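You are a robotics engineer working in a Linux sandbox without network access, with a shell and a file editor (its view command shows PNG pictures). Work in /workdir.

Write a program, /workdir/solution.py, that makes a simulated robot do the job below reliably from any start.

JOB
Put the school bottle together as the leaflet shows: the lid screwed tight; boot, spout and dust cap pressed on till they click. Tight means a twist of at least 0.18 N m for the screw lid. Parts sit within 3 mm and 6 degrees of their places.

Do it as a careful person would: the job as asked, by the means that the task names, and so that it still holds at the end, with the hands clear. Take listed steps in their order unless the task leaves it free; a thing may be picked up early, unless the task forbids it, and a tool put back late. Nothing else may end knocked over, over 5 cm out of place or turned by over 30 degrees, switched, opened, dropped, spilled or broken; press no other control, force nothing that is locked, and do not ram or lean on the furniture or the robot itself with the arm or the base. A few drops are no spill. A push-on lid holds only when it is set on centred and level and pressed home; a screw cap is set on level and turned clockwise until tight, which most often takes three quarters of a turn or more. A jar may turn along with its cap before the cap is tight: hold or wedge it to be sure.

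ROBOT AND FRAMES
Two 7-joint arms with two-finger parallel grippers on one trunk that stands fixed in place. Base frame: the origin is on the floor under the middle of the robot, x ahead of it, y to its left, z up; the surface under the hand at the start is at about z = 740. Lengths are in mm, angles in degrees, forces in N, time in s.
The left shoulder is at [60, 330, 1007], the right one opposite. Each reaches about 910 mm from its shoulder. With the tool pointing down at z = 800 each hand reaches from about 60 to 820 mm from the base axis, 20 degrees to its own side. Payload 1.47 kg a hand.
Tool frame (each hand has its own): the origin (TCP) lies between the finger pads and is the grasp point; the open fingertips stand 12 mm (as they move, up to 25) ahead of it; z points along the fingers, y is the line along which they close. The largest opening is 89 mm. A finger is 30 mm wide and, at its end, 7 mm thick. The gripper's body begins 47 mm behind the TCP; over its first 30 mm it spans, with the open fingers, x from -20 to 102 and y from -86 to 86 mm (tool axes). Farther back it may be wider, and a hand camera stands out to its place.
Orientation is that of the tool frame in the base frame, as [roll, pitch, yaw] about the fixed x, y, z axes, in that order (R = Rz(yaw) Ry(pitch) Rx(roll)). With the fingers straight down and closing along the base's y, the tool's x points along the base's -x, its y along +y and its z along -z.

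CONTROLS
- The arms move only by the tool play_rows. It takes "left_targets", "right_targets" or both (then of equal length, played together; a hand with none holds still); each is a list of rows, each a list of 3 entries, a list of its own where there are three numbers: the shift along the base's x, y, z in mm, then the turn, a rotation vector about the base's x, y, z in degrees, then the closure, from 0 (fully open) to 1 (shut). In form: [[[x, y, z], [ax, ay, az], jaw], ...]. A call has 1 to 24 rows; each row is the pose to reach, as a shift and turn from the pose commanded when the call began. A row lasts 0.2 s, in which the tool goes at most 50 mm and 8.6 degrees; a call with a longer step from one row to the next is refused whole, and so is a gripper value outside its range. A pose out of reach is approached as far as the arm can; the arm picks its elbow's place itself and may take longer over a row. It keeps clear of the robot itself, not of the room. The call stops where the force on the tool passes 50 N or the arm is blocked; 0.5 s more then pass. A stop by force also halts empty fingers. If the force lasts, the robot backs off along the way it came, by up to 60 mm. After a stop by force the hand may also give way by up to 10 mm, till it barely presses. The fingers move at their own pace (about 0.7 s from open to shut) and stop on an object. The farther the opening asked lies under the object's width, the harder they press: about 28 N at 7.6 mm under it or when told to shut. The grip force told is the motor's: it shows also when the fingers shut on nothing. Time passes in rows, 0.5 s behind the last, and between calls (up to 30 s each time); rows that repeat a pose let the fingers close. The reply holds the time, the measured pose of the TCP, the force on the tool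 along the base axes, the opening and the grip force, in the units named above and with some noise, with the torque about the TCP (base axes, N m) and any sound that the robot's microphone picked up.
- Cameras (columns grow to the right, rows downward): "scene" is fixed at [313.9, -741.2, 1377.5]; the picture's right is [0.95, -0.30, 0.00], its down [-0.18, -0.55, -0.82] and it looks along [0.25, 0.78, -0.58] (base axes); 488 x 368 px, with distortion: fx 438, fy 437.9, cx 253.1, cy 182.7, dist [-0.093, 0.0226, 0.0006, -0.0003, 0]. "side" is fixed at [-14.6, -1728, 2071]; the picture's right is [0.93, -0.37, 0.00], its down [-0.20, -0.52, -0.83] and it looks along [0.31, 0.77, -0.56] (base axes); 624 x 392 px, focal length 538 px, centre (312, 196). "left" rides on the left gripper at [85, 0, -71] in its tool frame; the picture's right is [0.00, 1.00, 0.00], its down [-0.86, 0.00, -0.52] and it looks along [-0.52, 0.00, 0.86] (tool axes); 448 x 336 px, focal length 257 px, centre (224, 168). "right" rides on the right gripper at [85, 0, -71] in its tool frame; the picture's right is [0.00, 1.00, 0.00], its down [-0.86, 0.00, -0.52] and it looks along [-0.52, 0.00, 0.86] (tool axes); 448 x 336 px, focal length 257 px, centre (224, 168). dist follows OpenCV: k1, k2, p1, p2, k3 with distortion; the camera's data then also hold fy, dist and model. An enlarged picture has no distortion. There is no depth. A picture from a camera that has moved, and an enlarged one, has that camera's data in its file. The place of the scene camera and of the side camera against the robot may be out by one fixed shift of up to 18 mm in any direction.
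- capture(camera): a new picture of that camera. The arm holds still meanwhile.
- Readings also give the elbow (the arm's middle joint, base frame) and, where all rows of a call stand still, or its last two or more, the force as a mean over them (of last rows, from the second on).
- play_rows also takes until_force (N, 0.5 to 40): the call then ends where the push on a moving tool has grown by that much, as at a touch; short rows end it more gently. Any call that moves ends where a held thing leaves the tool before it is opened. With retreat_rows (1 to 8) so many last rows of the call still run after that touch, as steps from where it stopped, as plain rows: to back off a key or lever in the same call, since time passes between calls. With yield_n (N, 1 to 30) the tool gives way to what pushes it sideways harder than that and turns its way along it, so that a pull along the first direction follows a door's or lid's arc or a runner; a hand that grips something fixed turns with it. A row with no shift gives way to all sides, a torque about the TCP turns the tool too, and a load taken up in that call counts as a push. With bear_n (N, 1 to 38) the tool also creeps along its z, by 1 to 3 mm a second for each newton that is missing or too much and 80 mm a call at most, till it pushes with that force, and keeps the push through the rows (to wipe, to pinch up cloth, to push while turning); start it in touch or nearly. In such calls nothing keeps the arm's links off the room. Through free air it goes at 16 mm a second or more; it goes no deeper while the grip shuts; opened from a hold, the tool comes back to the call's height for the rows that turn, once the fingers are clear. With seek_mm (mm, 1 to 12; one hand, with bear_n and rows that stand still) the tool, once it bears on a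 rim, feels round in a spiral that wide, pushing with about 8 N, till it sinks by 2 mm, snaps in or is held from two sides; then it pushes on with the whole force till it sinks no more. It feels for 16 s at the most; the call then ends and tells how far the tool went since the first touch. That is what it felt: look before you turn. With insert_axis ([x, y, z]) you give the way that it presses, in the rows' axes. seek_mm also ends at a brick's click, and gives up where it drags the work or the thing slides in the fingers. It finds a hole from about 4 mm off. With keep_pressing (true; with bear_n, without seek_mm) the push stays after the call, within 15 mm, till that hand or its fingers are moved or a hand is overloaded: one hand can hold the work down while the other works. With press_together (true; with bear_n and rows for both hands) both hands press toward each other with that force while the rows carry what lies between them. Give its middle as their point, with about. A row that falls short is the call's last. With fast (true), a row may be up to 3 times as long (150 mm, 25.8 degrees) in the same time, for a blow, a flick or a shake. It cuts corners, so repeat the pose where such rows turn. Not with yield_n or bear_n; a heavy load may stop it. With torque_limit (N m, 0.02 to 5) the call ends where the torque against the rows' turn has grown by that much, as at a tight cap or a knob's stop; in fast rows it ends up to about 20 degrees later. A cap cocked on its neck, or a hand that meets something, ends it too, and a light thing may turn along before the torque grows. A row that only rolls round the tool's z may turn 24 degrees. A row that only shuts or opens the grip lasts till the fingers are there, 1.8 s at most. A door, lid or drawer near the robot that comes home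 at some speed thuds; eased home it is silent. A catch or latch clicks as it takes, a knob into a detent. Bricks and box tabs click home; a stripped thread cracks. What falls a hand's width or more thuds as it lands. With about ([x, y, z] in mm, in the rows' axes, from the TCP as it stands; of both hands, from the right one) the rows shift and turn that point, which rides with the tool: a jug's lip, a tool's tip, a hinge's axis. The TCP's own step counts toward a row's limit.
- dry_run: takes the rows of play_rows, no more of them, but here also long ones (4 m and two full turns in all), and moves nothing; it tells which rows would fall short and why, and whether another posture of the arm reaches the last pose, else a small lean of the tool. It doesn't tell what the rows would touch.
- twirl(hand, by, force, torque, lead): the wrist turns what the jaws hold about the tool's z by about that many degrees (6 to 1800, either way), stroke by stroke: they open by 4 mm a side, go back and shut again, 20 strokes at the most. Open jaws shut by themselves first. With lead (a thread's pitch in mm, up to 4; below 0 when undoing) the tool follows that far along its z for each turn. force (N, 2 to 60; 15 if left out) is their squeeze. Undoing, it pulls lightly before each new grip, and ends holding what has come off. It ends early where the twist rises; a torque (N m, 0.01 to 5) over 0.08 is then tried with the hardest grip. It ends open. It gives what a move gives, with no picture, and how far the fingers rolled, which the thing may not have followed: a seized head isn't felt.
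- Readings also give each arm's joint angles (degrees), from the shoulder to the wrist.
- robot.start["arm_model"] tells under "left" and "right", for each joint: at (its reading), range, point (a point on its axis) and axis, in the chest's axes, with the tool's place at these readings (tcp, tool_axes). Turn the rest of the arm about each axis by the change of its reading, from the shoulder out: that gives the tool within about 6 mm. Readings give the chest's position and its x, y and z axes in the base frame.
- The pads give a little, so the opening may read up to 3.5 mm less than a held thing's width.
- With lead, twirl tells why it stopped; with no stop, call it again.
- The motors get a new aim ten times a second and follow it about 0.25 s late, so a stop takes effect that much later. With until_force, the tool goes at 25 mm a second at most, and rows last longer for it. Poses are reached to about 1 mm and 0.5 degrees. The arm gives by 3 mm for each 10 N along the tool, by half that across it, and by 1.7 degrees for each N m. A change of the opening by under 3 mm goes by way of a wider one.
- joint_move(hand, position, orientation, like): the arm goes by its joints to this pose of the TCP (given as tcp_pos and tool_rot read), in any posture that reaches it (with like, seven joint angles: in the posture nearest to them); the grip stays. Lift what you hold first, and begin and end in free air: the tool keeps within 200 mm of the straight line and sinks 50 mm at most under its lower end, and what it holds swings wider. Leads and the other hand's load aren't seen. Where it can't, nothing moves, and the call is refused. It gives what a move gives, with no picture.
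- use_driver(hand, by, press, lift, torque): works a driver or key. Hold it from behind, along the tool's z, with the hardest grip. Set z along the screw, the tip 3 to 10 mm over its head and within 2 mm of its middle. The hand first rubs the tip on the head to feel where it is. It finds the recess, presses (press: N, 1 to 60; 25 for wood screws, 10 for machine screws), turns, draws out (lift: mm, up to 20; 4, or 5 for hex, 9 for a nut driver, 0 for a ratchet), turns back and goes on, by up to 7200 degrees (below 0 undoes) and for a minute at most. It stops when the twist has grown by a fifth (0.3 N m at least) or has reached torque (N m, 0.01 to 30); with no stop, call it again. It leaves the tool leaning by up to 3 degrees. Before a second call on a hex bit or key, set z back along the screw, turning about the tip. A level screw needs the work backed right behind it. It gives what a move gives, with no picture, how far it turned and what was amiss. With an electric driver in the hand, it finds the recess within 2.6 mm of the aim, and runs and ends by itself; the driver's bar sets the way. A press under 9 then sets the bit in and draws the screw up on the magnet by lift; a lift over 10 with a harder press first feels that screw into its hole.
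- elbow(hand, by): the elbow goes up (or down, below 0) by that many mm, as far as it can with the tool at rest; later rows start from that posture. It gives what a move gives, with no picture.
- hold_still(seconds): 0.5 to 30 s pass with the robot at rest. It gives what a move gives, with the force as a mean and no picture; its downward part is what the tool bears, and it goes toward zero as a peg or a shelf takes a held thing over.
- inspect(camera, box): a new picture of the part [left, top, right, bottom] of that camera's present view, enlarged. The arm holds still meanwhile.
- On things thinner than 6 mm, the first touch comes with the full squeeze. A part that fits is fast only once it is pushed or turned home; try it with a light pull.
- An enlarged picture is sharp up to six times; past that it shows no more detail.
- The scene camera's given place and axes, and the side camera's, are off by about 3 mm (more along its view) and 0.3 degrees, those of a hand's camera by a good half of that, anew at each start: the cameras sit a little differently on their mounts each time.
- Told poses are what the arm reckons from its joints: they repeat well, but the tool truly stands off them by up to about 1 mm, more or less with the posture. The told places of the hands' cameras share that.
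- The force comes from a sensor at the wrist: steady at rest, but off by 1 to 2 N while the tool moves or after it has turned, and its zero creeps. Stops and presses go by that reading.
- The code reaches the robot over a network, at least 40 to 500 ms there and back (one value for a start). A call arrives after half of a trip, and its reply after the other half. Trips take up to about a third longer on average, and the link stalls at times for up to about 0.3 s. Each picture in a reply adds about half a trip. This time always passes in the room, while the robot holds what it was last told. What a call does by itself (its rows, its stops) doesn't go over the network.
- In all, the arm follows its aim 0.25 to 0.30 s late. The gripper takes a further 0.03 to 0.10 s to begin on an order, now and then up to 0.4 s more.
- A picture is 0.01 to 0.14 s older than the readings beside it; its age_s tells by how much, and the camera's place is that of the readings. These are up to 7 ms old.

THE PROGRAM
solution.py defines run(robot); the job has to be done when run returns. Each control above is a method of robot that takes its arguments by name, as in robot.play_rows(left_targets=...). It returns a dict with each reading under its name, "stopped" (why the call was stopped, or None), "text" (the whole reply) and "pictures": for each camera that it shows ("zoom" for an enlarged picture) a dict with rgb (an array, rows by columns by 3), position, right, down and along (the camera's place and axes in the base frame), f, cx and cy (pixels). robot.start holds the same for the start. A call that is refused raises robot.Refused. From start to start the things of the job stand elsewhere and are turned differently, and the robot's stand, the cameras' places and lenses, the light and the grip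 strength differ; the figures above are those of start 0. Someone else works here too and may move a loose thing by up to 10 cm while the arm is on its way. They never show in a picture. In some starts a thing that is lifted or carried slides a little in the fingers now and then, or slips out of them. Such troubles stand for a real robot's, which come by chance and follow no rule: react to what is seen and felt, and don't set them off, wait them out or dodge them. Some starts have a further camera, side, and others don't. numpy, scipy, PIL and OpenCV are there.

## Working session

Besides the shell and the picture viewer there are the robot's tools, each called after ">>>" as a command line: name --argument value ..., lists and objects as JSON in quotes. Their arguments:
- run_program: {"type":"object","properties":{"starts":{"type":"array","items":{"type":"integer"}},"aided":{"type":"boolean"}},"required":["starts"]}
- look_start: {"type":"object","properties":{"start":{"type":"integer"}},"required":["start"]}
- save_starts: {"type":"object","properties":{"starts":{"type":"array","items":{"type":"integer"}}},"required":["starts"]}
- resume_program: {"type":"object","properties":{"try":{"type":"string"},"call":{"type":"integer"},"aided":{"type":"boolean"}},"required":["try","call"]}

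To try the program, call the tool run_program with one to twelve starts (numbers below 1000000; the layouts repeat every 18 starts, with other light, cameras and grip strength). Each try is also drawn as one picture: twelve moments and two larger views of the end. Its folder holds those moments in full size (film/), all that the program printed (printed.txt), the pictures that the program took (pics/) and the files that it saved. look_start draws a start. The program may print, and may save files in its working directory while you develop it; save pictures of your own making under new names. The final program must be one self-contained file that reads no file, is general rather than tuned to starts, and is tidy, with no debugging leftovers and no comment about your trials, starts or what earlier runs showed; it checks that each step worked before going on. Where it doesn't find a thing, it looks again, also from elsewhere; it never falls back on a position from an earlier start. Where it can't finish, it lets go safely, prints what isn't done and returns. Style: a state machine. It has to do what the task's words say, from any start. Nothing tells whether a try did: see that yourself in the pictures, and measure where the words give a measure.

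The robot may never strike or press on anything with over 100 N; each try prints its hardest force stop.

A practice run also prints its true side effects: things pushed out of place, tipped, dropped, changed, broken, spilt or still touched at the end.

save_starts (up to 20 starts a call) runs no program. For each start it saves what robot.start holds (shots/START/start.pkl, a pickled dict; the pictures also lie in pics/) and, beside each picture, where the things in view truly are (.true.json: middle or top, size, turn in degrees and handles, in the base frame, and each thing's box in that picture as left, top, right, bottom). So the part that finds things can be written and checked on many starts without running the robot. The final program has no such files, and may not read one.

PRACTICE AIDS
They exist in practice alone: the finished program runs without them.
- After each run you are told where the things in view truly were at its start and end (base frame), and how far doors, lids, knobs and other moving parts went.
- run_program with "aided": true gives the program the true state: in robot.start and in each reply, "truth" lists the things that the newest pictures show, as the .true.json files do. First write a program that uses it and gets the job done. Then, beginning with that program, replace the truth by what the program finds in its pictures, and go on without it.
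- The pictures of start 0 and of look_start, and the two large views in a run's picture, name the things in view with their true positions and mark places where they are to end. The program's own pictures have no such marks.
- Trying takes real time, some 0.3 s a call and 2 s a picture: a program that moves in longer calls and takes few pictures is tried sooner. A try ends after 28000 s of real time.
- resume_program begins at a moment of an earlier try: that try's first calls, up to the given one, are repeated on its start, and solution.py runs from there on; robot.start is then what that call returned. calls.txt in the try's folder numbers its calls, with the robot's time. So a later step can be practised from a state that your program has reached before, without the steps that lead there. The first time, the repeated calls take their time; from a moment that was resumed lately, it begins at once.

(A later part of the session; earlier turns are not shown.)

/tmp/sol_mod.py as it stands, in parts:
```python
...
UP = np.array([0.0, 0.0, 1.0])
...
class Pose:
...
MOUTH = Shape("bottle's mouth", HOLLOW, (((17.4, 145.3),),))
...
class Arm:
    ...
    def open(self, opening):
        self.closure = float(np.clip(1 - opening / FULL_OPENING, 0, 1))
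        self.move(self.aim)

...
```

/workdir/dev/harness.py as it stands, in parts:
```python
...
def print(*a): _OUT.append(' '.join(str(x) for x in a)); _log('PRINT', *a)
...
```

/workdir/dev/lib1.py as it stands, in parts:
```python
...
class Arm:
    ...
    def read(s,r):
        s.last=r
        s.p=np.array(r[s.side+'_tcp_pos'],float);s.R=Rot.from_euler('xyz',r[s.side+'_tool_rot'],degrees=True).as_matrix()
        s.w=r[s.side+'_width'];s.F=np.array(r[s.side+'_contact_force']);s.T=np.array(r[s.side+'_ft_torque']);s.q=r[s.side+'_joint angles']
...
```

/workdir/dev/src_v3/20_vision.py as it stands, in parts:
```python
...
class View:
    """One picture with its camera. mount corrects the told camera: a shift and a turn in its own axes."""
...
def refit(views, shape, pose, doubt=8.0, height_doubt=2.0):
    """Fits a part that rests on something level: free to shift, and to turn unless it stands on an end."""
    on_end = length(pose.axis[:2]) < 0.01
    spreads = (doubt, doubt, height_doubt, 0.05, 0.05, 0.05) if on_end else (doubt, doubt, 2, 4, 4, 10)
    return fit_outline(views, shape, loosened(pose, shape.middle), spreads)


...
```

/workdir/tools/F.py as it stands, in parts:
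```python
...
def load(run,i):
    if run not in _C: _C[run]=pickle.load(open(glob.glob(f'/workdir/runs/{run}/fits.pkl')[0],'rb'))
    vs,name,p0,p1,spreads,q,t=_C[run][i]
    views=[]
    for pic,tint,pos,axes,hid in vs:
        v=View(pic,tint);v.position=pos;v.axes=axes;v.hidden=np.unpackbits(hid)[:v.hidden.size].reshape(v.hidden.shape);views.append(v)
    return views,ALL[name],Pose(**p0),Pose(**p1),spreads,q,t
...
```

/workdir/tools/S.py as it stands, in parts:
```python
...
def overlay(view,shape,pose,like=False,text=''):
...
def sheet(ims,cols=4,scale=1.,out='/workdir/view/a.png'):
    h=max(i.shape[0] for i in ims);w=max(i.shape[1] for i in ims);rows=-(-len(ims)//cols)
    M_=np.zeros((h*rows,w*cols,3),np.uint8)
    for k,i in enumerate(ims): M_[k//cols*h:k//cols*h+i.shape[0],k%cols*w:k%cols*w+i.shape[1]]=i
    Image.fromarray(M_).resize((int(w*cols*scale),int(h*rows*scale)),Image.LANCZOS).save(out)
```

>>> run_program --starts '[224,225,226,227,228,229,230,231,232,233,234,235]'

```text
start 224: the program ran to its end; ended at 644 s after 486 calls; force stops 0; side effects: none; picture: runs/055_start224/film.png
truly, at the start (base frame, mm): bottle boot middle [478.0, 146.0, 753.0], turned -139.0 degrees; carry ring middle [474.0, -141.0, 762.0], turned -166.0 degrees; drinking straw middle [628.0, -153.0, 763.0], turned 50.0 degrees; sealing ring middle [560.0, -119.0, 760.0], turned 105.0 degrees; school bottle middle [494.0, -4.0, 813.0], turned -87.0 degrees; screw lid middle [586.0, 87.0, 761.0], turned 155.0 degrees; drinking spout middle [360.0, 3.0, 755.0], turned -51.0 degrees; dust cap middle [671.0, 53.0, 764.0], turned 119.0 degrees; drying stand middle [555.0, -120.0, 770.0], turned -76.0 degrees
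truly, at the end (base frame, mm): bottle boot middle [478.0, 147.0, 753.0], turned -145.0 degrees; carry ring middle [463.0, 148.0, 871.0], turned 179.0 degrees; drinking straw middle [477.0, 148.0, 836.0], turned 164.0 degrees; sealing ring middle [477.0, 148.0, 896.0], turned -160.0 degrees; school bottle middle [477.0, 147.0, 818.0], turned -3.0 degrees; screw lid middle [477.0, 147.0, 897.0], turned 78.0 degrees; drinking spout middle [477.0, 147.0, 924.0], turned 28.0 degrees; dust cap middle [477.0, 147.0, 926.0], turned -174.0 degrees; heat knob middle [488.0, -660.0, 749.0], turned -40.0 degrees
CARRY: the bottle has slipped
The lid bears 0.48 N m.
The bottle is put together.

start 225: the program ran to its end; ended at 707 s after 488 calls; force stops 0; side effects: none; picture: runs/055_start225/film.png
truly, at the start (base frame, mm): bottle boot middle [626.0, -70.0, 753.0], turned 135.0 degrees; carry ring middle [486.0, -201.0, 762.0], turned 180.0 degrees; drinking straw middle [419.0, -270.0, 753.0], turned 65.0 degrees; sealing ring middle [575.0, -201.0, 760.0], turned 90.0 degrees; school bottle middle [513.0, -94.0, 813.0], turned -152.0 degrees; screw lid middle [430.0, -40.0, 761.0], turned -2.0 degrees; drinking spout middle [480.0, 50.0, 755.0], turned -135.0 degrees; dust cap middle [483.0, 128.0, 764.0], turned -43.0 degrees; drying stand middle [570.0, -201.0, 770.0], turned -90.0 degrees; plait tassel middle [673.0, 322.0, 754.0], turned -90.0 degrees
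truly, at the end (base frame, mm): bottle boot middle [592.0, 4.0, 753.0], turned -117.0 degrees; carry ring middle [578.0, 7.0, 871.0], turned 169.0 degrees; drinking straw middle [592.0, 5.0, 837.0], turned 157.0 degrees; sealing ring middle [592.0, 5.0, 896.0], turned -164.0 degrees; school bottle middle [592.0, 4.0, 818.0], turned 127.0 degrees; screw lid middle [592.0, 4.0, 897.0], turned 138.0 degrees; drinking spout middle [592.0, 4.0, 924.0], turned -104.0 degrees; dust cap middle [592.0, 4.0, 926.0], turned -63.0 degrees
The lid bears 0.42 N m.
The bottle is put together.

start 226: the program ran to its end; ended at 688 s after 459 calls; force stops 0; side effects: none; picture: runs/055_start226/film.png
truly, at the start (base frame, mm): bottle boot middle [551.0, 87.0, 753.0], turned 147.0 degrees; carry ring middle [423.0, -40.0, 762.0], turned -175.0 degrees; drinking straw middle [689.0, -118.0, 753.0], turned 41.0 degrees; sealing ring middle [512.0, -33.0, 760.0], turned 95.0 degrees; school bottle middle [693.0, 69.0, 813.0], turned 131.0 degrees; screw lid middle [707.0, 202.0, 761.0], turned -133.0 degrees; drinking spout middle [496.0, 163.0, 755.0], turned 81.0 degrees; dust cap middle [408.0, 93.0, 764.0], turned 32.0 degrees; drying stand middle [507.0, -33.0, 770.0], turned -85.0 degrees; plait tassel middle [723.0, 472.0, 754.0], turned -90.0 degrees; moon ornament middle [716.0, 550.0, 750.0], turned -90.0 degrees
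truly, at the end (base frame, mm): bottle boot middle [552.0, 87.0, 753.0], turned 155.0 degrees; carry ring middle [539.0, 85.0, 871.0], turned -170.0 degrees; drinking straw middle [552.0, 86.0, 837.0], turned 138.0 degrees; sealing ring middle [553.0, 86.0, 896.0], turned 161.0 degrees; school bottle middle [552.0, 87.0, 818.0], turned 136.0 degrees; screw lid middle [552.0, 87.0, 897.0], turned -150.0 degrees; drinking spout middle [552.0, 87.0, 924.0], turned -108.0 degrees; dust cap middle [552.0, 87.0, 926.0], turned 12.0 degrees
The lid bears 0.38 N m.
The bottle is put together.

start 227: the program ran to its end; ended at 732 s after 486 calls; force stops 0; side effects: sb seal on the floor; picture: runs/055_start227/film.png
truly, at the start (base frame, mm): bottle boot middle [522.0, 64.0, 753.0], turned 153.0 degrees; carry ring middle [507.0, -174.0, 762.0], turned 172.0 degrees; drinking straw middle [394.0, -126.0, 753.0], turned 16.0 degrees; sealing ring middle [595.0, -186.0, 760.0], turned 82.0 degrees; school bottle middle [643.0, -45.0, 813.0], turned 102.0 degrees; screw lid middle [431.0, 48.0, 761.0], turned -16.0 degrees; drinking spout middle [470.0, 191.0, 755.0], turned -177.0 degrees; dust cap middle [615.0, 156.0, 764.0], turned 10.0 degrees; drying stand middle [590.0, -185.0, 770.0], turned -98.0 degrees
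truly, at the end (base frame, mm): bottle boot middle [510.0, -47.0, 753.0], turned 113.0 degrees; carry ring middle [496.0, -48.0, 871.0], turned -177.0 degrees; drinking straw middle [509.0, -47.0, 837.0], turned 76.0 degrees; sealing ring middle [378.0, 790.0, 19.0], turned 103.0 degrees; school bottle middle [510.0, -47.0, 818.0], turned 82.0 degrees; screw lid middle [431.0, 48.0, 761.0], turned -16.0 degrees; drinking spout middle [470.0, 191.0, 755.0], turned -177.0 degrees; dust cap middle [615.0, 156.0, 764.0], turned 10.0 degrees
FIND_STACK: the parts that are put together are not seen standing
CARRY: stopped in row 15 (right hand): the held thing left the tool
SURVEY: the sealing ring is nowhere to be seen
SURVEY: the sealing ring is nowhere to be seen
Not done: sealing ring, lid, spout, dust cap.

start 228: the program ran to its end; ended at 684 s after 486 calls; force stops 0; side effects: none; picture: runs/055_start228/film.png
truly, at the start (base frame, mm): bottle boot middle [550.0, 201.0, 753.0], turned 167.0 degrees; carry ring middle [426.0, -136.0, 762.0], turned -158.0 degrees; drinking straw middle [724.0, 42.0, 753.0], turned 0.0 degrees; sealing ring middle [509.0, -102.0, 760.0], turned 112.0 degrees; school bottle middle [557.0, 30.0, 813.0], turned -100.0 degrees; screw lid middle [422.0, 178.0, 761.0], turned -180.0 degrees; drinking spout middle [461.0, 94.0, 755.0], turned 29.0 degrees; dust cap middle [684.0, 184.0, 764.0], turned 104.0 degrees; drying stand middle [504.0, -104.0, 770.0], turned -68.0 degrees; plait tassel middle [723.0, 422.0, 754.0], turned -90.0 degrees; moon ornament middle [716.0, 500.0, 750.0], turned -90.0 degrees; jewellery tray middle [763.0, 455.0, 745.0], turned -90.0 degrees
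truly, at the end (base frame, mm): bottle boot middle [419.0, -11.0, 753.0], turned 41.0 degrees; carry ring middle [406.0, -11.0, 871.0], turned 178.0 degrees; drinking straw middle [419.0, -11.0, 837.0], turned 40.0 degrees; sealing ring middle [419.0, -11.0, 896.0], turned -140.0 degrees; school bottle middle [419.0, -11.0, 818.0], turned -103.0 degrees; screw lid middle [419.0, -11.0, 897.0], turned -45.0 degrees; drinking spout middle [419.0, -11.0, 924.0], turned -91.0 degrees; dust cap middle [419.0, -11.0, 926.0], turned -56.0 degrees; heat knob middle [538.0, -660.0, 749.0], turned -40.0 degrees
The lid bears 0.29 N m.
The bottle is put together.

start 229: the program ran to its end; ended at 668 s after 523 calls; force stops 0; side effects: none; picture: runs/055_start229/film.png
truly, at the start (base frame, mm): bottle boot middle [623.0, -68.0, 753.0], turned 98.0 degrees; carry ring middle [476.0, -222.0, 762.0], turned -166.0 degrees; drinking straw middle [385.0, -111.0, 753.0], turned -51.0 degrees; sealing ring middle [563.0, -200.0, 760.0], turned 104.0 degrees; school bottle middle [582.0, 47.0, 813.0], turned 84.0 degrees; screw lid middle [441.0, 39.0, 761.0], turned -161.0 degrees; drinking spout middle [362.0, 138.0, 755.0], turned 121.0 degrees; dust cap middle [337.0, 28.0, 764.0], turned 110.0 degrees; drying stand middle [558.0, -202.0, 770.0], turned -76.0 degrees; plait tassel middle [673.0, 322.0, 754.0], turned -90.0 degrees
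truly, at the end (base frame, mm): bottle boot middle [514.0, -68.0, 753.0], turned 57.0 degrees; carry ring middle [501.0, -68.0, 871.0], turned 174.0 degrees; drinking straw middle [514.0, -69.0, 837.0], turned -70.0 degrees; sealing ring middle [514.0, -69.0, 896.0], turned -77.0 degrees; school bottle middle [514.0, -68.0, 818.0], turned 24.0 degrees; screw lid middle [514.0, -68.0, 897.0], turned -171.0 degrees; drinking spout middle [514.0, -68.0, 924.0], turned 91.0 degrees; dust cap middle [514.0, -68.0, 926.0], turned 73.0 degrees
The lid bears 0.37 N m.
GRASP: the dust cap is not seen where it was
The bottle is put together.

start 230: the program ran to its end; ended at 720 s after 449 calls; force stops 0; side effects: none; picture: runs/055_start230/film.png
truly, at the start (base frame, mm): bottle boot middle [426.0, 133.0, 753.0], turned 48.0 degrees; carry ring middle [561.0, -117.0, 762.0], turned 144.0 degrees; drinking straw middle [673.0, -242.0, 753.0], turned 83.0 degrees; sealing ring middle [633.0, -169.0, 760.0], turned 54.0 degrees; school bottle middle [497.0, 37.0, 813.0], turned -103.0 degrees; screw lid middle [409.0, -119.0, 761.0], turned -119.0 degrees; drinking spout middle [700.0, 38.0, 755.0], turned -90.0 degrees; dust cap middle [634.0, 138.0, 764.0], turned -25.0 degrees; plait tassel middle [723.0, 322.0, 754.0], turned -90.0 degrees; moon ornament middle [716.0, 400.0, 750.0], turned -90.0 degrees; jewellery tray middle [763.0, 355.0, 745.0], turned -90.0 degrees; large head jewel middle [803.0, 315.0, 750.0], turned -90.0 degrees; medium medallion middle [808.0, 400.0, 750.0], turned -90.0 degrees; drying stand middle [629.0, -166.0, 770.0], turned -126.0 degrees
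truly, at the end (base frame, mm): bottle boot middle [424.0, 134.0, 753.0], turned 33.0 degrees; carry ring middle [410.0, 138.0, 871.0], turned 163.0 degrees; drinking straw middle [423.0, 134.0, 837.0], turned -171.0 degrees; sealing ring middle [422.0, 135.0, 896.0], turned 161.0 degrees; school bottle middle [424.0, 134.0, 818.0], turned 55.0 degrees; screw lid middle [424.0, 134.0, 897.0], turned 79.0 degrees; drinking spout middle [424.0, 134.0, 924.0], turned 160.0 degrees; dust cap middle [424.0, 134.0, 926.0], turned -35.0 degrees
The lid bears 0.32 N m.
The bottle is put together.

start 231: the program ran to its end; ended at 659 s after 487 calls; force stops 0; side effects: none; picture: runs/055_start231/film.png
truly, at the start (base frame, mm): bottle boot middle [415.0, -25.0, 753.0], turned -71.0 degrees; carry ring middle [449.0, -178.0, 762.0], turned -180.0 degrees; drinking straw middle [496.0, -280.0, 753.0], turned -34.0 degrees; sealing ring middle [538.0, -178.0, 760.0], turned 90.0 degrees; school bottle middle [586.0, -45.0, 813.0], turned 72.0 degrees; screw lid middle [425.0, 90.0, 761.0], turned -118.0 degrees; drinking spout middle [488.0, -44.0, 755.0], turned -81.0 degrees; dust cap middle [604.0, 40.0, 764.0], turned 72.0 degrees; drying stand middle [533.0, -178.0, 770.0], turned -90.0 degrees; plait tassel middle [723.0, 322.0, 754.0], turned -90.0 degrees
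truly, at the end (base frame, mm): bottle boot middle [395.0, -72.0, 753.0], turned -83.0 degrees; carry ring middle [382.0, -71.0, 871.0], turned 179.0 degrees; drinking straw middle [396.0, -72.0, 836.0], turned -178.0 degrees; sealing ring middle [396.0, -72.0, 896.0], turned -124.0 degrees; school bottle middle [395.0, -71.0, 818.0], turned 50.0 degrees; screw lid middle [395.0, -72.0, 897.0], turned 178.0 degrees; drinking spout middle [395.0, -72.0, 924.0], turned 108.0 degrees; dust cap middle [395.0, -72.0, 926.0], turned 43.0 degrees
GRASP: stopped in row 12 (right hand): the force on the tool changed by as much as was asked
The lid bears 0.49 N m.
The bottle is put together.

start 232: the program ran to its end; ended at 722 s after 513 calls; force stops 0; side effects: none; picture: runs/055_start232/film.png
truly, at the start (base frame, mm): bottle boot middle [446.0, 262.0, 753.0], turned -93.0 degrees; carry ring middle [424.0, -67.0, 762.0], turned 177.0 degrees; drinking straw middle [550.0, 156.0, 753.0], turned 30.0 degrees; sealing ring middle [513.0, -72.0, 760.0], turned 87.0 degrees; school bottle middle [688.0, 251.0, 813.0], turned 60.0 degrees; screw lid middle [420.0, 80.0, 761.0], turned -91.0 degrees; drinking spout middle [547.0, 9.0, 755.0], turned 119.0 degrees; dust cap middle [677.0, 114.0, 764.0], turned 127.0 degrees; plait tassel middle [673.0, 472.0, 754.0], turned -90.0 degrees; moon ornament middle [666.0, 550.0, 750.0], turned -90.0 degrees; drying stand middle [508.0, -72.0, 770.0], turned -93.0 degrees; jewellery tray middle [713.0, 505.0, 745.0], turned -90.0 degrees; large head jewel middle [753.0, 465.0, 750.0], turned -90.0 degrees; medium medallion middle [758.0, 550.0, 750.0], turned -90.0 degrees
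truly, at the end (base frame, mm): bottle boot middle [383.0, 180.0, 753.0], turned -71.0 degrees; carry ring middle [370.0, 181.0, 871.0], turned 175.0 degrees; drinking straw middle [384.0, 180.0, 837.0], turned 25.0 degrees; sealing ring middle [384.0, 180.0, 896.0], turned -154.0 degrees; school bottle middle [383.0, 180.0, 818.0], turned -90.0 degrees; screw lid middle [383.0, 180.0, 897.0], turned -164.0 degrees; drinking spout middle [383.0, 180.0, 924.0], turned -58.0 degrees; dust cap middle [383.0, 180.0, 926.0], turned 116.0 degrees; heat knob middle [488.0, -610.0, 749.0], turned -40.0 degrees; clear cover middle [638.0, -535.0, 793.0], turned -90.0 degrees
SET_ON: the bottle stops 16 mm above its place
The lid bears 0.42 N m.
The bottle is put together.

start 233: the program ran to its end; ended at 472 s after 357 calls; force stops 0; side effects: sb straw on the floor; picture: runs/055_start233/film.png
truly, at the start (base frame, mm): bottle boot middle [617.0, -61.0, 753.0], turned 3.0 degrees; carry ring middle [489.0, -160.0, 762.0], turned -180.0 degrees; drinking straw middle [485.0, -268.0, 753.0], turned 117.0 degrees; sealing ring middle [578.0, -160.0, 760.0], turned 90.0 degrees; school bottle middle [683.0, 84.0, 813.0], turned -14.0 degrees; screw lid middle [446.0, 32.0, 761.0], turned -40.0 degrees; drinking spout middle [391.0, 173.0, 755.0], turned -26.0 degrees; dust cap middle [539.0, 97.0, 764.0], turned 74.0 degrees; drying stand middle [573.0, -160.0, 770.0], turned -90.0 degrees
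truly, at the end (base frame, mm): bottle boot middle [549.0, -29.0, 753.0], turned -147.0 degrees; carry ring middle [562.0, -29.0, 871.0], turned 0.0 degrees; drinking straw middle [251.0, -94.0, 13.0], turned -22.0 degrees; sealing ring middle [578.0, -160.0, 760.0], turned 90.0 degrees; school bottle middle [549.0, -29.0, 818.0], turned 126.0 degrees; screw lid middle [446.0, 32.0, 761.0], turned -40.0 degrees; drinking spout middle [391.0, 173.0, 755.0], turned -26.0 degrees; dust cap middle [539.0, 97.0, 764.0], turned 74.0 degrees
CARRY: stopped in row 10 (left hand): the held thing left the tool
SURVEY: the straw is nowhere to be seen
SURVEY: the straw is nowhere to be seen
Not done: straw, sealing ring, lid, spout, dust cap.

start 234: the program ran to its end; ended at 554 s after 448 calls; force stops 0; side effects: none; picture: runs/055_start234/film.png
truly, at the start (base frame, mm): bottle boot middle [509.0, -117.0, 753.0], turned 25.0 degrees; carry ring middle [499.0, -258.0, 762.0], turned -168.0 degrees; drinking straw middle [706.0, -287.0, 753.0], turned 151.0 degrees; sealing ring middle [586.0, -240.0, 760.0], turned 102.0 degrees; school bottle middle [470.0, 7.0, 813.0], turned 119.0 degrees; screw lid middle [651.0, -23.0, 761.0], turned 154.0 degrees; drinking spout middle [733.0, 138.0, 755.0], turned 54.0 degrees; dust cap middle [593.0, 103.0, 764.0], turned -29.0 degrees; drying stand middle [582.0, -241.0, 770.0], turned -78.0 degrees
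truly, at the end (base frame, mm): bottle boot middle [507.0, -116.0, 753.0], turned 17.0 degrees; carry ring middle [520.0, -116.0, 871.0], turned -6.0 degrees; drinking straw middle [507.0, -115.0, 837.0], turned 156.0 degrees; sealing ring middle [506.0, -114.0, 896.0], turned -140.0 degrees; school bottle middle [507.0, -116.0, 818.0], turned 91.0 degrees; screw lid middle [507.0, -116.0, 897.0], turned 10.0 degrees; drinking spout middle [507.0, -116.0, 924.0], turned -16.0 degrees; dust cap middle [507.0, -116.0, 926.0], turned -49.0 degrees
The lid bears 0.30 N m.
The bottle is put together.

start 235: the program ran to its end; ended at 786 s after 489 calls; force stops 0; side effects: none; picture: runs/055_start235/film.png
truly, at the start (base frame, mm): bottle boot middle [642.0, 37.0, 753.0], turned 27.0 degrees; carry ring middle [538.0, -63.0, 762.0], turned 164.0 degrees; drinking straw middle [414.0, -16.0, 753.0], turned 170.0 degrees; sealing ring middle [624.0, -87.0, 760.0], turned 74.0 degrees; school bottle middle [607.0, 143.0, 813.0], turned 6.0 degrees; screw lid middle [499.0, 142.0, 761.0], turned -14.0 degrees; drinking spout middle [385.0, 245.0, 755.0], turned 141.0 degrees; dust cap middle [545.0, 258.0, 764.0], turned -87.0 degrees; drying stand middle [619.0, -86.0, 770.0], turned -106.0 degrees
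truly, at the end (base frame, mm): bottle boot middle [438.0, -145.0, 753.0], turned -144.0 degrees; carry ring middle [452.0, -142.0, 871.0], turned 13.0 degrees; drinking straw middle [439.0, -145.0, 837.0], turned 34.0 degrees; sealing ring middle [439.0, -145.0, 896.0], turned 23.0 degrees; school bottle middle [438.0, -145.0, 818.0], turned -56.0 degrees; screw lid middle [438.0, -145.0, 897.0], turned 121.0 degrees; drinking spout middle [438.0, -145.0, 924.0], turned -9.0 degrees; dust cap middle [438.0, -145.0, 926.0], turned -146.0 degrees; heat knob middle [538.0, -660.0, 749.0], turned -40.0 degrees
The lid bears 0.27 N m.
The bottle is put together.
```

```bash
cd /workdir; grep -n "left the tool" runs/055_start227/calls.txt runs/055_start233/calls.txt | cut -c1-200; cat tools/poses.py; head -5 runs/055_start227/calls.txt
```

```text
import json,sys,glob,numpy as np
np.set_printoptions(precision=2,suppress=True)
d=glob.glob('/workdir/runs/'+sys.argv[1]+'*')[0]; a,b=int(sys.argv[2]),int(sys.argv[3])
calls=[l.split() for l in open(d+'/calls.txt')]
pics=sorted((p for p in glob.glob(d+'/pics/*.json') if not p.endswith('true.json') and int(p.split('/')[-1].split('_')[0])>0), key=lambda p:int(p.split('/')[-1].split('_')[0]))
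C=np.array([[0.0, -0.8555, -0.5178], [1.0, 0.0, 0.0], [0.0, -0.5178, 0.8555]])
k=0; t0=0; line=''
for c in calls:
    n,t=int(c[0]),float(c[1]); p=None
    if c[3] in('capture','inspect'): p=pics[k]; k+=1
    if a<=n<=b:
        if p:
            j=json.load(open(p));T=np.column_stack([j['right'],j['down'],j['along']])@C.T
            print(line,f"| #{n} t{t}",p.split('/')[-1][:-5],(np.array(j['position'])-T@[85,0,-71]).round(),'x',T[:,0],'z',T[:,2]); line=''
        elif c[3]!='hold_still': line+=f"{n}:{c[3][:2]}{t-t0:.1f} "
    t0=t
print(line)
1 3.6 s play_rows
2 5.4 s elbow
3 6.4 s play_rows
4 11.5 s play_rows
5 14.9 s play_rows
```

View /workdir/runs/055_start227/film.png

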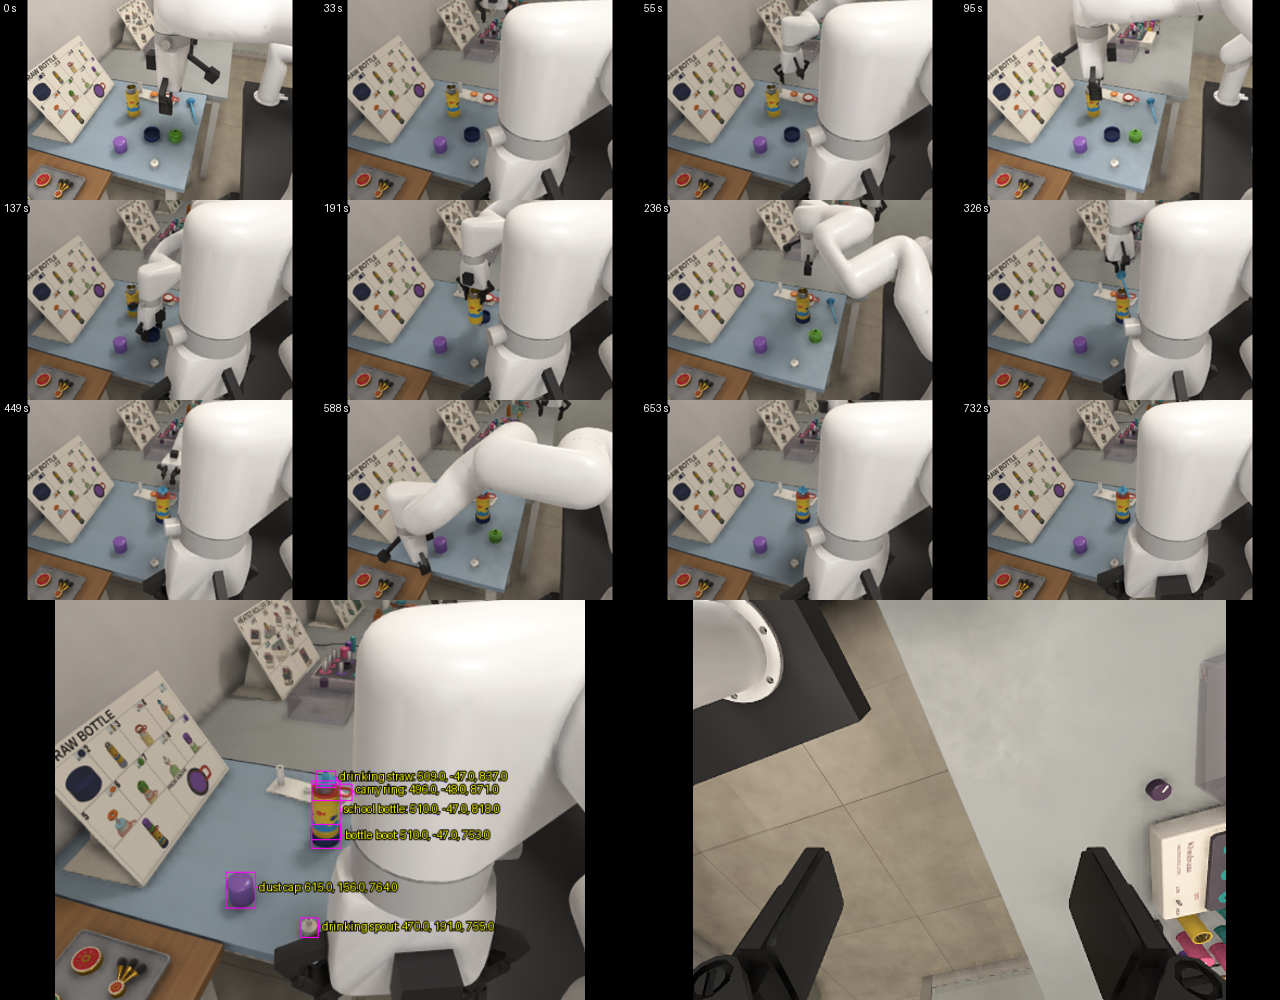

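```bash
cd /workdir; python3 tools/poses.py 055_start227 150 330 | cut -c1-230
```

```text
150:pl1.0 151:pl1.9 152:pl1.0  | #154 t223.5 185_zoom [509. -49. 945.] x [-0.17 -0.99 -0.  ] z [ 0.  0. -1.]
155:pl1.4  | #157 t226.5 188_zoom [509.  21. 945.] x [-0. -1. -0.] z [ 0.  0. -1.]
158:pl4.1 159:pl1.2 160:pl4.6 161:pl1.4  | #163 t239.4 195_zoom [ 521. -175.  849.] x [0.98 0.17 0.  ] z [ 0.  0. -1.]
164:pl1.2 165:pl3.3  | #167 t245.5 199_zoom [ 520. -176.  784.] x [0.98 0.17 0.  ] z [ 0.  0. -1.]
168:pl1.2 169:pl2.2 170:pl1.8 171:pl3.4  | #173 t255.7 206_zoom [462. -65. 933.] x [0.94 0.34 0.  ] z [ 0.  0. -1.]
174:pl2.0  | #176 t259.3 209_zoom [509. -47. 934.] x [0.94 0.34 0.01] z [ 0.  0. -1.]
177:pl2.2 178:pl1.0 179:pl1.1 180:pl1.0 181:pl1.0 182:pl1.1 183:pl1.0 184:pl1.1 185:pl1.0 186:pl1.1 187:pl1.0 188:pl1.1 189:pl1.0 190:pl1.1 191:pl1.0 192:pl1.0 193:pl1.1 194:pl1.0 195:pl1.2 196:pl1.1 197:pl1.0 198:pl1.5 199:pl1.0 
204:pl1.5  | #206 t292.8 242_zoom [448. -83. 945.] x [0.87 0.5  0.  ] z [-0.    0.01 -1.  ]
207:pl5.0 208:pl1.4 209:pl5.1 210:pl2.8 211:pl1.6  | #213 t310.3 250_zoom [ 437. -190.  847.] x [-0.35  0.94 -0.  ] z [-0.16 -0.06 -0.99]
214:pl1.3 215:pl3.2  | #217 t316.4 254_zoom [ 425. -197.  780.] x [-0.34  0.94  0.  ] z [-0.16 -0.05 -0.99]
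218:pl1.3 219:pl1.2 220:pl1.9 221:pl4.7  | #223 t327.1 261_zoom [532. -87. 966.] x [-0.5   0.87  0.  ] z [ 0.  0. -1.]
224:pl1.5 225:pl1.6  | #227 t331.8 265_right [ 466.   54. 1040.] x [-0.77  0.64 -0.  ] z [ 0.  0. -1.]
228:pl1.8  | #230 t335.3 268_right [ 382.   -2. 1040.] x [-0.87  0.5  -0.  ] z [ 0.  0. -1.]
231:pl1.6  | #233 t338.5 271_right [ 466.  -33. 1041.] x [-0.77  0.64 -0.  ] z [ 0.  0. -1.]
234:pl5.5 235:el1.5 236:pl1.0 237:pl1.2 238:pl1.1 239:pl1.0 240:pl1.1 241:pl1.0 242:pl1.0 243:pl1.1 244:pl1.0 245:pl1.1 246:pl1.0 247:pl1.1 248:pl1.0 249:pl1.3 250:pl1.0 251:pl1.9 252:pl1.1 253:pl1.6 254:pl1.0 255:pl1.5  | #257 t3
258:pl1.4 259:pl1.5 260:pl1.2 261:pl1.6  | #263 t377.5 303_zoom [661.  12. 847.] x [-0.75  0.65 -0.12] z [ 0.09 -0.08 -0.99]
264:pl1.3 265:pl3.2  | #267 t383.6 308_zoom [669.   4. 780.] x [-0.75  0.65 -0.12] z [ 0.09 -0.08 -0.99]
268:pl1.3 269:pl1.2 270:pl1.8 271:pl4.4  | #273 t393.9 314_zoom [544. -76. 965.] x [-0.76  0.65  0.  ] z [-0. -0. -1.]
274:pl1.6 275:pl1.7  | #277 t398.8 318_right [ 450.   27. 1041.] x [-0.94  0.34 -0.  ] z [ 0.  0. -1.]
 | #278 t399.3 319_zoom [ 450.   27. 1041.] x [-0.94  0.34 -0.  ] z [ 0.  0. -1.]
279:pl3.8  | #281 t404.7 323_zoom [548. -69. 966.] x [-0.87  0.5  -0.  ] z [ 0.  0. -1.]
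282:pl5.7 283:pl4.1  | #285 t416.1 327_zoom [ 511.  -62. 1063.] x [ 0.01 -0.   -1.  ] z [-0.01  1.   -0.  ]
286:pl2.5 287:pl1.0 288:pl1.1 289:pl1.0 290:pl1.1 291:pl1.0 292:pl1.1 293:pl1.0 294:pl1.1 295:pl1.0 296:pl1.0 297:pl1.1 298:pl1.0 299:pl1.2 300:pl1.1 301:pl1.0 302:pl1.1 303:pl1.0 304:pl1.1 305:pl1.0 306:pl1.1 307:pl1.0 308:pl1.1 
318:pl1.6  | #320 t458.1 364_zoom [442. -59. 966.] x [0.98 0.17 0.  ] z [ 0. -0. -1.]
321:pl1.8 322:pl1.8 323:pl1.6  | #325 t464.9 369_zoom [ 596. -185.  850.] x [ 0.98 -0.18  0.  ] z [ 0. -0. -1.]
326:pl1.3 327:pl3.2  | #329 t471.0 373_zoom [ 595. -186.  785.] x [ 0.98 -0.18  0.  ] z [ 0. -0. -1.]
330:pl1.3 
```

```bash
cd /workdir; python3 tools/poses.py 055_start233 160 215 | cut -c1-230
```

```text
 | #160 t211.4 188_zoom [572.  38. 945.] x [-0.35 -0.94 -0.  ] z [-0.01  0.   -1.  ]
161:pl1.7 162:pl2.5 163:pl1.1  | #165 t217.9 193_zoom [ 500. -161.  849.] x [-0.94 -0.34  0.01] z [-0.   -0.01 -1.  ]
166:pl0.9 167:pl3.1  | #169 t223.1 198_zoom [ 503. -161.  785.] x [-0.94 -0.34  0.01] z [-0.   -0.01 -1.  ]
170:pl1.0 171:pl1.6 172:pl1.7 173:pl5.2 174:pl1.5  | #176 t235.3 206_zoom [502. -46. 935.] x [0.94 0.34 0.  ] z [ 0.  0. -1.]
177:pl1.9  | #179 t238.5 209_zoom [549. -29. 935.] x [0.94 0.34 0.  ] z [ 0.  0. -1.]
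180:pl1.7 181:pl0.9 182:pl0.9 183:pl0.8 184:pl0.9 185:pl0.9 186:pl0.9 187:pl0.9 188:pl0.9 189:pl0.8 190:pl0.9 191:pl1.0 192:pl1.0 193:pl0.9 194:pl0.8 195:pl0.9 196:pl0.9 197:pl0.9 198:pl0.9 199:pl0.9 200:pl1.0 201:pl0.9 202:pl1.7 
206:pl1.3  | #208 t265.4 240_zoom [484. -53. 945.] x [0.94 0.34 0.  ] z [ 0.  0. -1.]
209:pl1.7 210:pl4.9 211:pl1.1 212:pl2.1  | #214 t276.4 247_zoom [ 538. -231.  846.] x [-0.92 -0.36 -0.12] z [ 0.18 -0.12 -0.98]
215:pl1.1 
```

```bash
cd /workdir; python3 tools/poses.py 055_start227 330 345 | cut -c1-230; python3 tools/poses.py 055_start233 215 240 | cut -c1-230; python3 - <<'E'
from PIL import Image
fs=['261_zoom','265_right','268_right','314_zoom','319_zoom','323_zoom']
ims=[Image.open(f'/workdir/runs/055_start227/pics/{f}.png').convert('RGB').resize((448,336)) for f in fs]
M=Image.new('RGB',(448*3,672))
for k,i in enumerate(ims): M.paste(i,(k%3*448,k//3*336))
M.save('/workdir/view/a.png')
E
```

```text
330:pl1.3 331:pl1.8 332:pl1.8 333:pl4.0 334:pl1.0 335:pl1.5 336:pl1.0 337:pl1.9 338:pl1.4  | #340 t488.3 385_zoom [510. -48. 966.] x [0.17 0.98 0.  ] z [ 0.01  0.   -1.  ]
341:pl1.6  | #343 t491.5 388_zoom [ 486. -113.  965.] x [ 0.34  0.94 -0.  ] z [ 0. -0. -1.]
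344:pl2.9 
215:pl1.1 216:pl3.3  | #218 t282.0 251_zoom [ 553. -239.  781.] x [-0.93 -0.35 -0.12] z [ 0.18 -0.12 -0.98]
219:pl1.0 220:pl1.1 221:pl1.6 222:pl2.8 223:pl0.9 224:pl1.3 225:pl0.9 226:pl2.4 227:pl1.6  | #229 t296.8 263_zoom [550. -30. 967.] x [-0.5  -0.87 -0.  ] z [ 0. -0. -1.]
230:pl1.1  | #232 t299.1 266_zoom [574.  36. 967.] x [-0.34 -0.94  0.01] z [-0.   -0.01 -1.  ]
233:pl2.0  | #235 t302.4 269_left [ 530.  -64. 1041.] x [-0.5  -0.87  0.  ] z [ 0.01 -0.01 -1.  ]
 | #236 t302.6 270_zoom [ 530.  -64. 1041.] x [-0.5  -0.87  0.  ] z [ 0.01 -0.01 -1.  ]
237:pl1.4 238:pl4.9 239:pl1.8 
```

View /workdir/view/a.png

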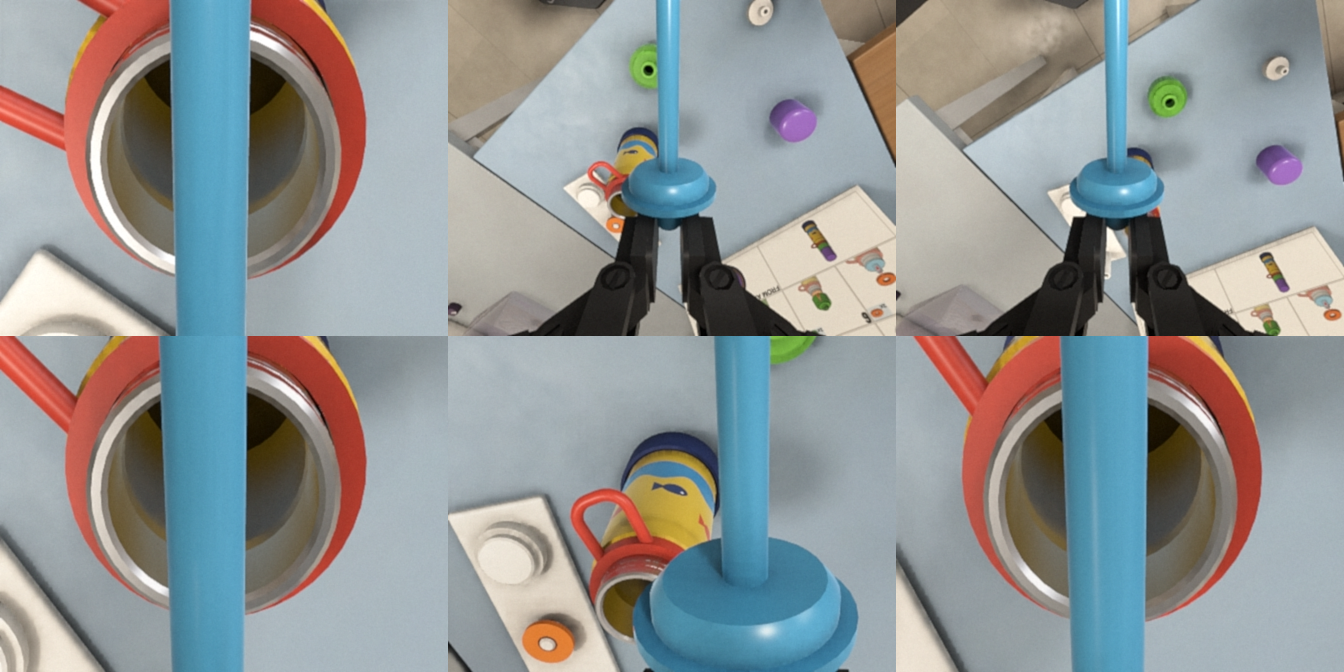

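```bash
cd /workdir; grep -h "mouth q" runs/0[2-5]*/log.txt | awk '{print $5}' | sort | uniq -c | awk '{printf "%s:%s ", $2,$1}'; echo; python3 - <<'E'
import glob,re
for f in sorted(glob.glob('/workdir/runs/0*/log.txt')):
    L=open(f).read().split('\n'); st=''
    out=[]
    for i,l in enumerate(L):
        if l[:1].isupper() and not l.startswith('PRINT'): st=' '.join(l.split()[:-3])
        if 'left the tool' in l and l.startswith('    #'):
            m=re.search(r'\[(.*?)\]',l); out.append(f"{st}@{[round(float(x)) for x in m[1].split(',')]}")
    if out:
        p=open(f.replace('log.txt','printed.txt')).read()
        print(f.split('/')[-2],'; '.join(out),'OK' if 'is put together' in p else ('LOST' if 'nowhere' in p else 'FAIL'))
E
```

```text
q0.00:28 q0.08:3 q0.09:3 q0.10:1 q0.13:3 q0.14:1 q0.15:1 q0.16:5 q0.17:8 q0.18:2 q0.19:6 q0.20:7 q0.21:2 q0.22:5 q0.23:9 q0.24:5 q0.25:8 q0.26:5 q0.27:9 q0.28:6 q0.29:8 q0.30:4 q0.31:1 q0.32:4 q0.33:1 q0.34:1 q0.35:2 q0.36:3 q0.37:1 q0.39:1 q0.41:1 q0.42:2 q0.43:1 q0.44:2 q0.49:1 q0.52:1 q0.53:1 q0.59:2 q0.60:2 q0.61:2 q0.62:2 q0.63:2 q0.64:7 q0.65:2 q0.66:3 q0.67:1 q0.68:3 q0.69:1 q0.70:3 q0.71:3 q0.72:9 q0.73:1 q0.75:5 q0.76:7 q0.78:1 q0.79:1 q0.80:4 q0.81:5 q0.82:3 q0.83:7 q0.84:8 q0.85:1 q0.86:11 q0.87:20 q0.88:11 q0.89:15 q0.90:17 q0.91:17 q0.92:10 q0.93:17 q0.94:18 q0.95:7 q0.96:16 q0.97:13 q0.98:9 q0.99:26 q1.00:59 
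014_start7 CARRY lid@[359, 137, 961]; CARRY lid@[380, 200, 960] FAIL
019_start3 CARRY bottle@[543, 29, 922] FAIL
020_start8 GRASP carry ring@[488, -137, 806] FAIL
021_start0 CARRY bottle@[501, -67, 910] OK
021_start4 GRASP carry ring@[421, -210, 805] OK
023_start3 PUT_DOWN dust cap@[441, -87, 768] LOST
023_start5 CARRY carry ring@[519, 8, 938] OK
025_start7 CARRY bottle@[490, 157, 910]; CARRY bottle@[410, 98, 934] FAIL
026_start7 CARRY bottle@[507, 167, 909] LOST
026_start9 PRESS bottle@[376, -160, 916] OK
027_start8 FIND_STACK dust cap@[363, 217, 1100] LOST
028_start100 SET_ON straw@[551, 69, 1056] OK
028_start101 CARRY carry ring@[521, -174, 807] OK
028_start105 GRASP sealing ring@[567, -159, 786]; GRASP sealing ring@[552, -170, 785] FAIL
028_start108 CARRY dust cap@[539, -31, 933] OK
034_start116 CARRY carry ring@[463, -18, 805] OK
034_start120 CARRY lid@[415, 87, 876] OK
035_start122 CARRY bottle@[437, 69, 909] OK
035_start131 CARRY carry ring@[448, -10, 930] OK
035_start132 CARRY dust cap@[486, 164, 988] LOST
037_start122 CARRY lid@[419, 11, 866] OK
037_start134 RECOVER straw@[428, 92, 939] OK
037_start135 GRASP carry ring@[500, -201, 806] OK
038_start3 PUT_DOWN bottle@[606, -64, 933]; GRASP bottle@[709, -130, 823] FAIL
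038_start4 GRASP bottle@[748, -250, 924] FAIL
040_start150 PUT_DOWN boot@[438, 237, 791] OK
040_start151 CARRY spout@[482, 179, 923] OK
040_start153 GRASP carry ring@[500, -200, 806] OK
042_start206 CARRY spout@[397, 48, 837]; PUT_DOWN spout@[415, 22, 797]; CARRY dust cap@[539, 74, 913] OK
042_start210 RECOVER carry ring@[414, -7, 912] OK
050_start212 CARRY spout@[486, 65, 945] FAIL
050_start217 CARRY lid@[450, -82, 950] LOST
```

```bash
cd /workdir/tools; sed -n 100,215p ../src/20_vision.py; cat > t19.py <<'E'
from F import *
def pic(run,n,tint=None):
    p=json.load(open(f'/workdir/runs/{run}/pics/{n}.json'));p['rgb']=np.array(Image.open(f'/workdir/runs/{run}/pics/{n}.png').convert('RGB'));return View(p,tint)
run='055_start227'; tint=pic(run,'268_right').tint; ims=[]
for n,(a,b) in (('261_zoom',(170,252)),('314_zoom',(160,249)),('323_zoom',(164,254))):
    v=pic(run,n,tint); v.hidden[:,a:b]=1
    f=refit([v],MOUTH,Pose(np.array([510,-47,745.]),UP)); print(n,f.quality,f.pose.foot)
    ims+=[overlay(v,MOUTH,f.pose),overlay(v,MOUTH,None,like=True)]
sheet(ims[::2]+ims[1::2],3,.8)
E
python3 t19.py; grep "mouth q0.[45]" ../runs/0[2-5]*/log.txt | cut -c9-200
```

```text
def sample(image, pixels, order=1):
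    return ndimage.map_coordinates(image, [pixels[..., 1], pixels[..., 0]], order=order, mode="nearest")


def circles(piece, pose, count=72):
    """Points on a piece's circles: circle by point by xyz."""
    first, second = across(pose.axis)
    around = np.linspace(0, 2 * np.pi, count, endpoint=False)
    spokes = np.outer(np.cos(around), first) + np.outer(np.sin(around), second)
    return np.array([pose.point(z) + r * spokes for r, z in piece])


def silhouette(view, shape, pose):
    mask = view.hull_mask(circles(piece, pose) for piece in shape.pieces)
    if shape.bore:
        low, high = (view.hull_mask([rim]) for rim in circles(drum(shape.bore, 0, shape.height), pose))
        mask &= 1 - (low & high)
    return mask & (1 - view.hull_mask(circles(piece, pose) for piece in shape.bare))


def outline(view, shape, pose):
    """Points of the part that lie on its visible outline, with the outline's outward normals in the picture."""
    points, tangents = [], []
    to_camera = view.position - pose.foot
    rise = to_camera @ pose.axis
    aside = to_camera - rise * pose.axis
    for piece in shape.pieces:
        for circle in piece:
            rim = circles([circle], pose, int(np.clip(5 * circle[0], 24, 120)))[0]
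            points.append(rim)
            tangents.append(np.cross(pose.axis, rim - pose.foot))
        for (r0, z0), (r1, z1) in zip(piece, piece[1:]):
            facing = (r0 + (r1 - r0) * (rise - z0) / (z1 - z0)) / max(length(aside), 1e-6)
            if abs(facing) < 1:
                share = np.linspace(0, 1, int(np.clip((z1 - z0) / 1.3, 1, 40)) + 2)[1:-1, None]
                for side in (-1, 1):
                    spoke = facing * unit(aside) + side * np.sqrt(1 - facing ** 2) * np.cross(pose.axis, unit(aside))
                    low, high = pose.point(z0) + r0 * spoke, pose.point(z1) + r1 * spoke
                    points.append(low + share * (high - low))
                    tangents.append(np.tile(high - low, (len(share), 1)))
    points, tangents = np.vstack(points), unit(np.vstack(tangents))
    pixels = view.project(points)
    normals = unit(view.project(points + 0.1 * tangents) - pixels)[:, ::-1] * [1, -1]
    mask = silhouette(view, shape, pose).astype(np.float32)
    fall = sample(mask, pixels - 1.5 * normals) - sample(mask, pixels + 1.5 * normals)
    keep = (np.abs(fall) > 0.6) & view.shows(pixels, 4)
    return points[keep], (normals * np.sign(fall)[:, None])[keep]


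def find_edges(view, colour, pixels, normals, reach):
    """How far along each normal the colour ends, and whether it does so clearly."""
    def fall_of(values):
        return ndimage.correlate1d(values, np.r_[np.ones(6), 0, 0, 0, -np.ones(6)] / 6, axis=1, mode="nearest")

    steps = np.arange(-reach - 4, reach + 4.1, 0.5)
    tracks = pixels[:, None] + steps[:, None] * normals[:, None]
    like = sample(view.likeness(colour), tracks)
    rgb = np.stack([sample(view.rgb[..., k], tracks) for k in range(3)], axis=-1)
    fall = fall_of(like)
    if colour is WHITE:  # against something pale, any sharp change has to do
        fall = 0.5 * np.maximum(fall, 0) + 0.6 * np.tanh(length(fall_of(np.log(rgb + 8))) / 0.25)
        fall *= np.roll(like, 5, axis=1) > 0.3
    best = np.argmax(fall * (np.abs(steps) <= reach) * (1 - 0.3 * (steps / reach) ** 2), axis=1)
    rows = np.arange(len(pixels))
    clear = (fall[rows, best] > 0.25) & view.shows(tracks[rows, best])
    slope = length(ndimage.gaussian_filter1d(rgb, 1.6, axis=1, order=1))
    peak = np.clip(np.argmax(slope * (np.abs(steps - steps[best, None]) <= 1.5), axis=1), 1, len(steps) - 2)
    before, top, after = (slope[rows, peak + k] for k in (-1, 0, 1))
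    between = np.clip(0.5 * (after - before) / np.maximum(2 * top - before - after, 1e-6), -1, 1)
    return steps[peak] + 0.5 * between, clear


@dataclass
class Fit:
    pose: Pose
    values: np.ndarray
    quality: float  # the share of the visible outline that was found in its place
    count: int  # outline points in view


def fit_outline(views, shape, pose_of, spreads, prepare=None):
    """Finds the values for which pose_of(values) puts the part's outline on its edges in all views.

    spreads tells how far each value is expected to stray from zero. prepare(values), if given,
    is called before the views are used, so that values may also belong to the cameras.
    """
    fit = close_in(views, shape, pose_of, np.array(spreads, float), prepare, (9, 6, 4, 3, 3))
    if fit.quality < SURE_FIT:
        wide = close_in(views, shape, pose_of, np.array(spreads, float), prepare, (30, 20, 12, 7, 4, 3, 3))
        fit = best_fit([fit, wide])
    if shape is RING:
        fit.pose = replace(fit.pose, loop=loop_direction(views[-1], fit.pose))
    if shape is BOTTLE and fit.pose.tilt > 45:
        fit.pose = right_way_round(views[-1], fit.pose)
    return fit


def best_fit(fits):
    """Where outlines hardly differ, the part more likely stands upright."""
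    return max(fits, key=lambda fit: fit.quality + 0.12 * (fit.pose.tilt < 10))


def close_in(views, shape, pose_of, spreads, prepare, reaches):
    """Matches outline and edges anew for each reach, in pixels, and takes a robust least-squares step."""
    values = np.zeros(len(spreads))

    def posed(guess):
        if prepare:
            prepare(guess)
        return pose_of(guess)

    quality, count = 0.0, 0
    for reach in reaches:
        pose, matches, count = posed(values), [], 0
        for view in views:
            points, normals = outline(view, shape, pose)
261_zoom 0.676923076923077 [508.54 -47.66 743.56]
314_zoom 0.6031746031746031 [508.78 -48.07 743.69]
323_zoom 0.7301587301587301 [509.03 -48.54 743.56]
020_start13/log.txt:  fit56 #126 bottle's mouth q0.41 n174 at [508.4 -70.3 895.2] tilt 13.8 d [ -0.4   0.1 -11.1 -12.4  -6.1   0. ] err [  7.  -16.8   6.8] true tilt 0
020_start13/log.txt:  fit57 #126 bottle's mouth q0.44 n174 at [510.  -71.  893.4] tilt 26.8 d [  1.2  -0.6 -12.9   8.3   5.    0. ] err [-4.9 30.1 10.6] true tilt 0
020_start13/log.txt:  fit60 #126 bottle's mouth q0.49 n174 at [508.6 -70.  892.7] tilt 11.3 d [ -0.2   0.4 -13.6  -0.8   6.8  -0. ] err [13.8 -1.9  3.6] true tilt 0
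020_start3/log.txt:  fit46 #96 bottle's mouth q0.59 n174 at [490.2 102.1 888.2] tilt 1.8 d [ 0.6  1.1 -2.1  1.6  1.  -0. ] err [ 0.   1.1 -2.3] true tilt 0
020_start3/log.txt:  fit56 #96 bottle's mouth q0.59 n174 at [490.2 102.  888.4] tilt 2.0 d [  0.5   1.1 -17.9   2.   17.7   0. ] err [ 1.6  1.5 -2.1] true tilt 0
022_start5/log.txt:  fit121 #276 bottle's mouth q0.53 n94 at [467.6  93.6 940.9] tilt 52.5 d [ -5.   -3.7  12.8 -11.3  -6.9   9.2] err [ 180.2 -127.   868.7] true tilt 90
022_start5/log.txt:  fit126 #276 bottle's mouth q0.52 n96 at [467.4  93.8 940.8] tilt 48.4 d [ -5.3  -3.8  13.1 -18.1   5.6  -6.1] err [ 179.8 -123.5  864.6] true tilt 90
025_start7/log.txt:  fit60 #106 bottle's mouth q0.44 n155 at [411.9 178.5 880.6] tilt 0.9 d [ 1.9  8.5 -9.7  0.9  0.  -0. ] err [-108.1   64.7   40. ] true tilt 90
038_start3/log.txt:  fit85 #96 bottle's mouth q0.43 n152 at [492.7  95.5 881.6] tilt 0.5 d [-0.3 -1.5  0.9 -0.3  0.4  0. ] err [-182.7  217.2   41. ] true tilt 90
038_start4/log.txt:  fit56 #100 bottle's mouth q0.42 n150 at [478.5 -42.5 879. ] tilt 0.7 d [  6.1   0.1 -11.3  -0.   -0.7   0. ] err [-272.6  208.5   -6.5] true tilt 0
038_start4/log.txt:  fit90 #149 bottle's mouth q0.42 n150 at [478.5 -42.6 879.1] tilt 0.7 d [  6.4  -0.1 -11.2  -0.   -0.7   0. ] err [-272.6  208.3   -6.4] true tilt 0
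```

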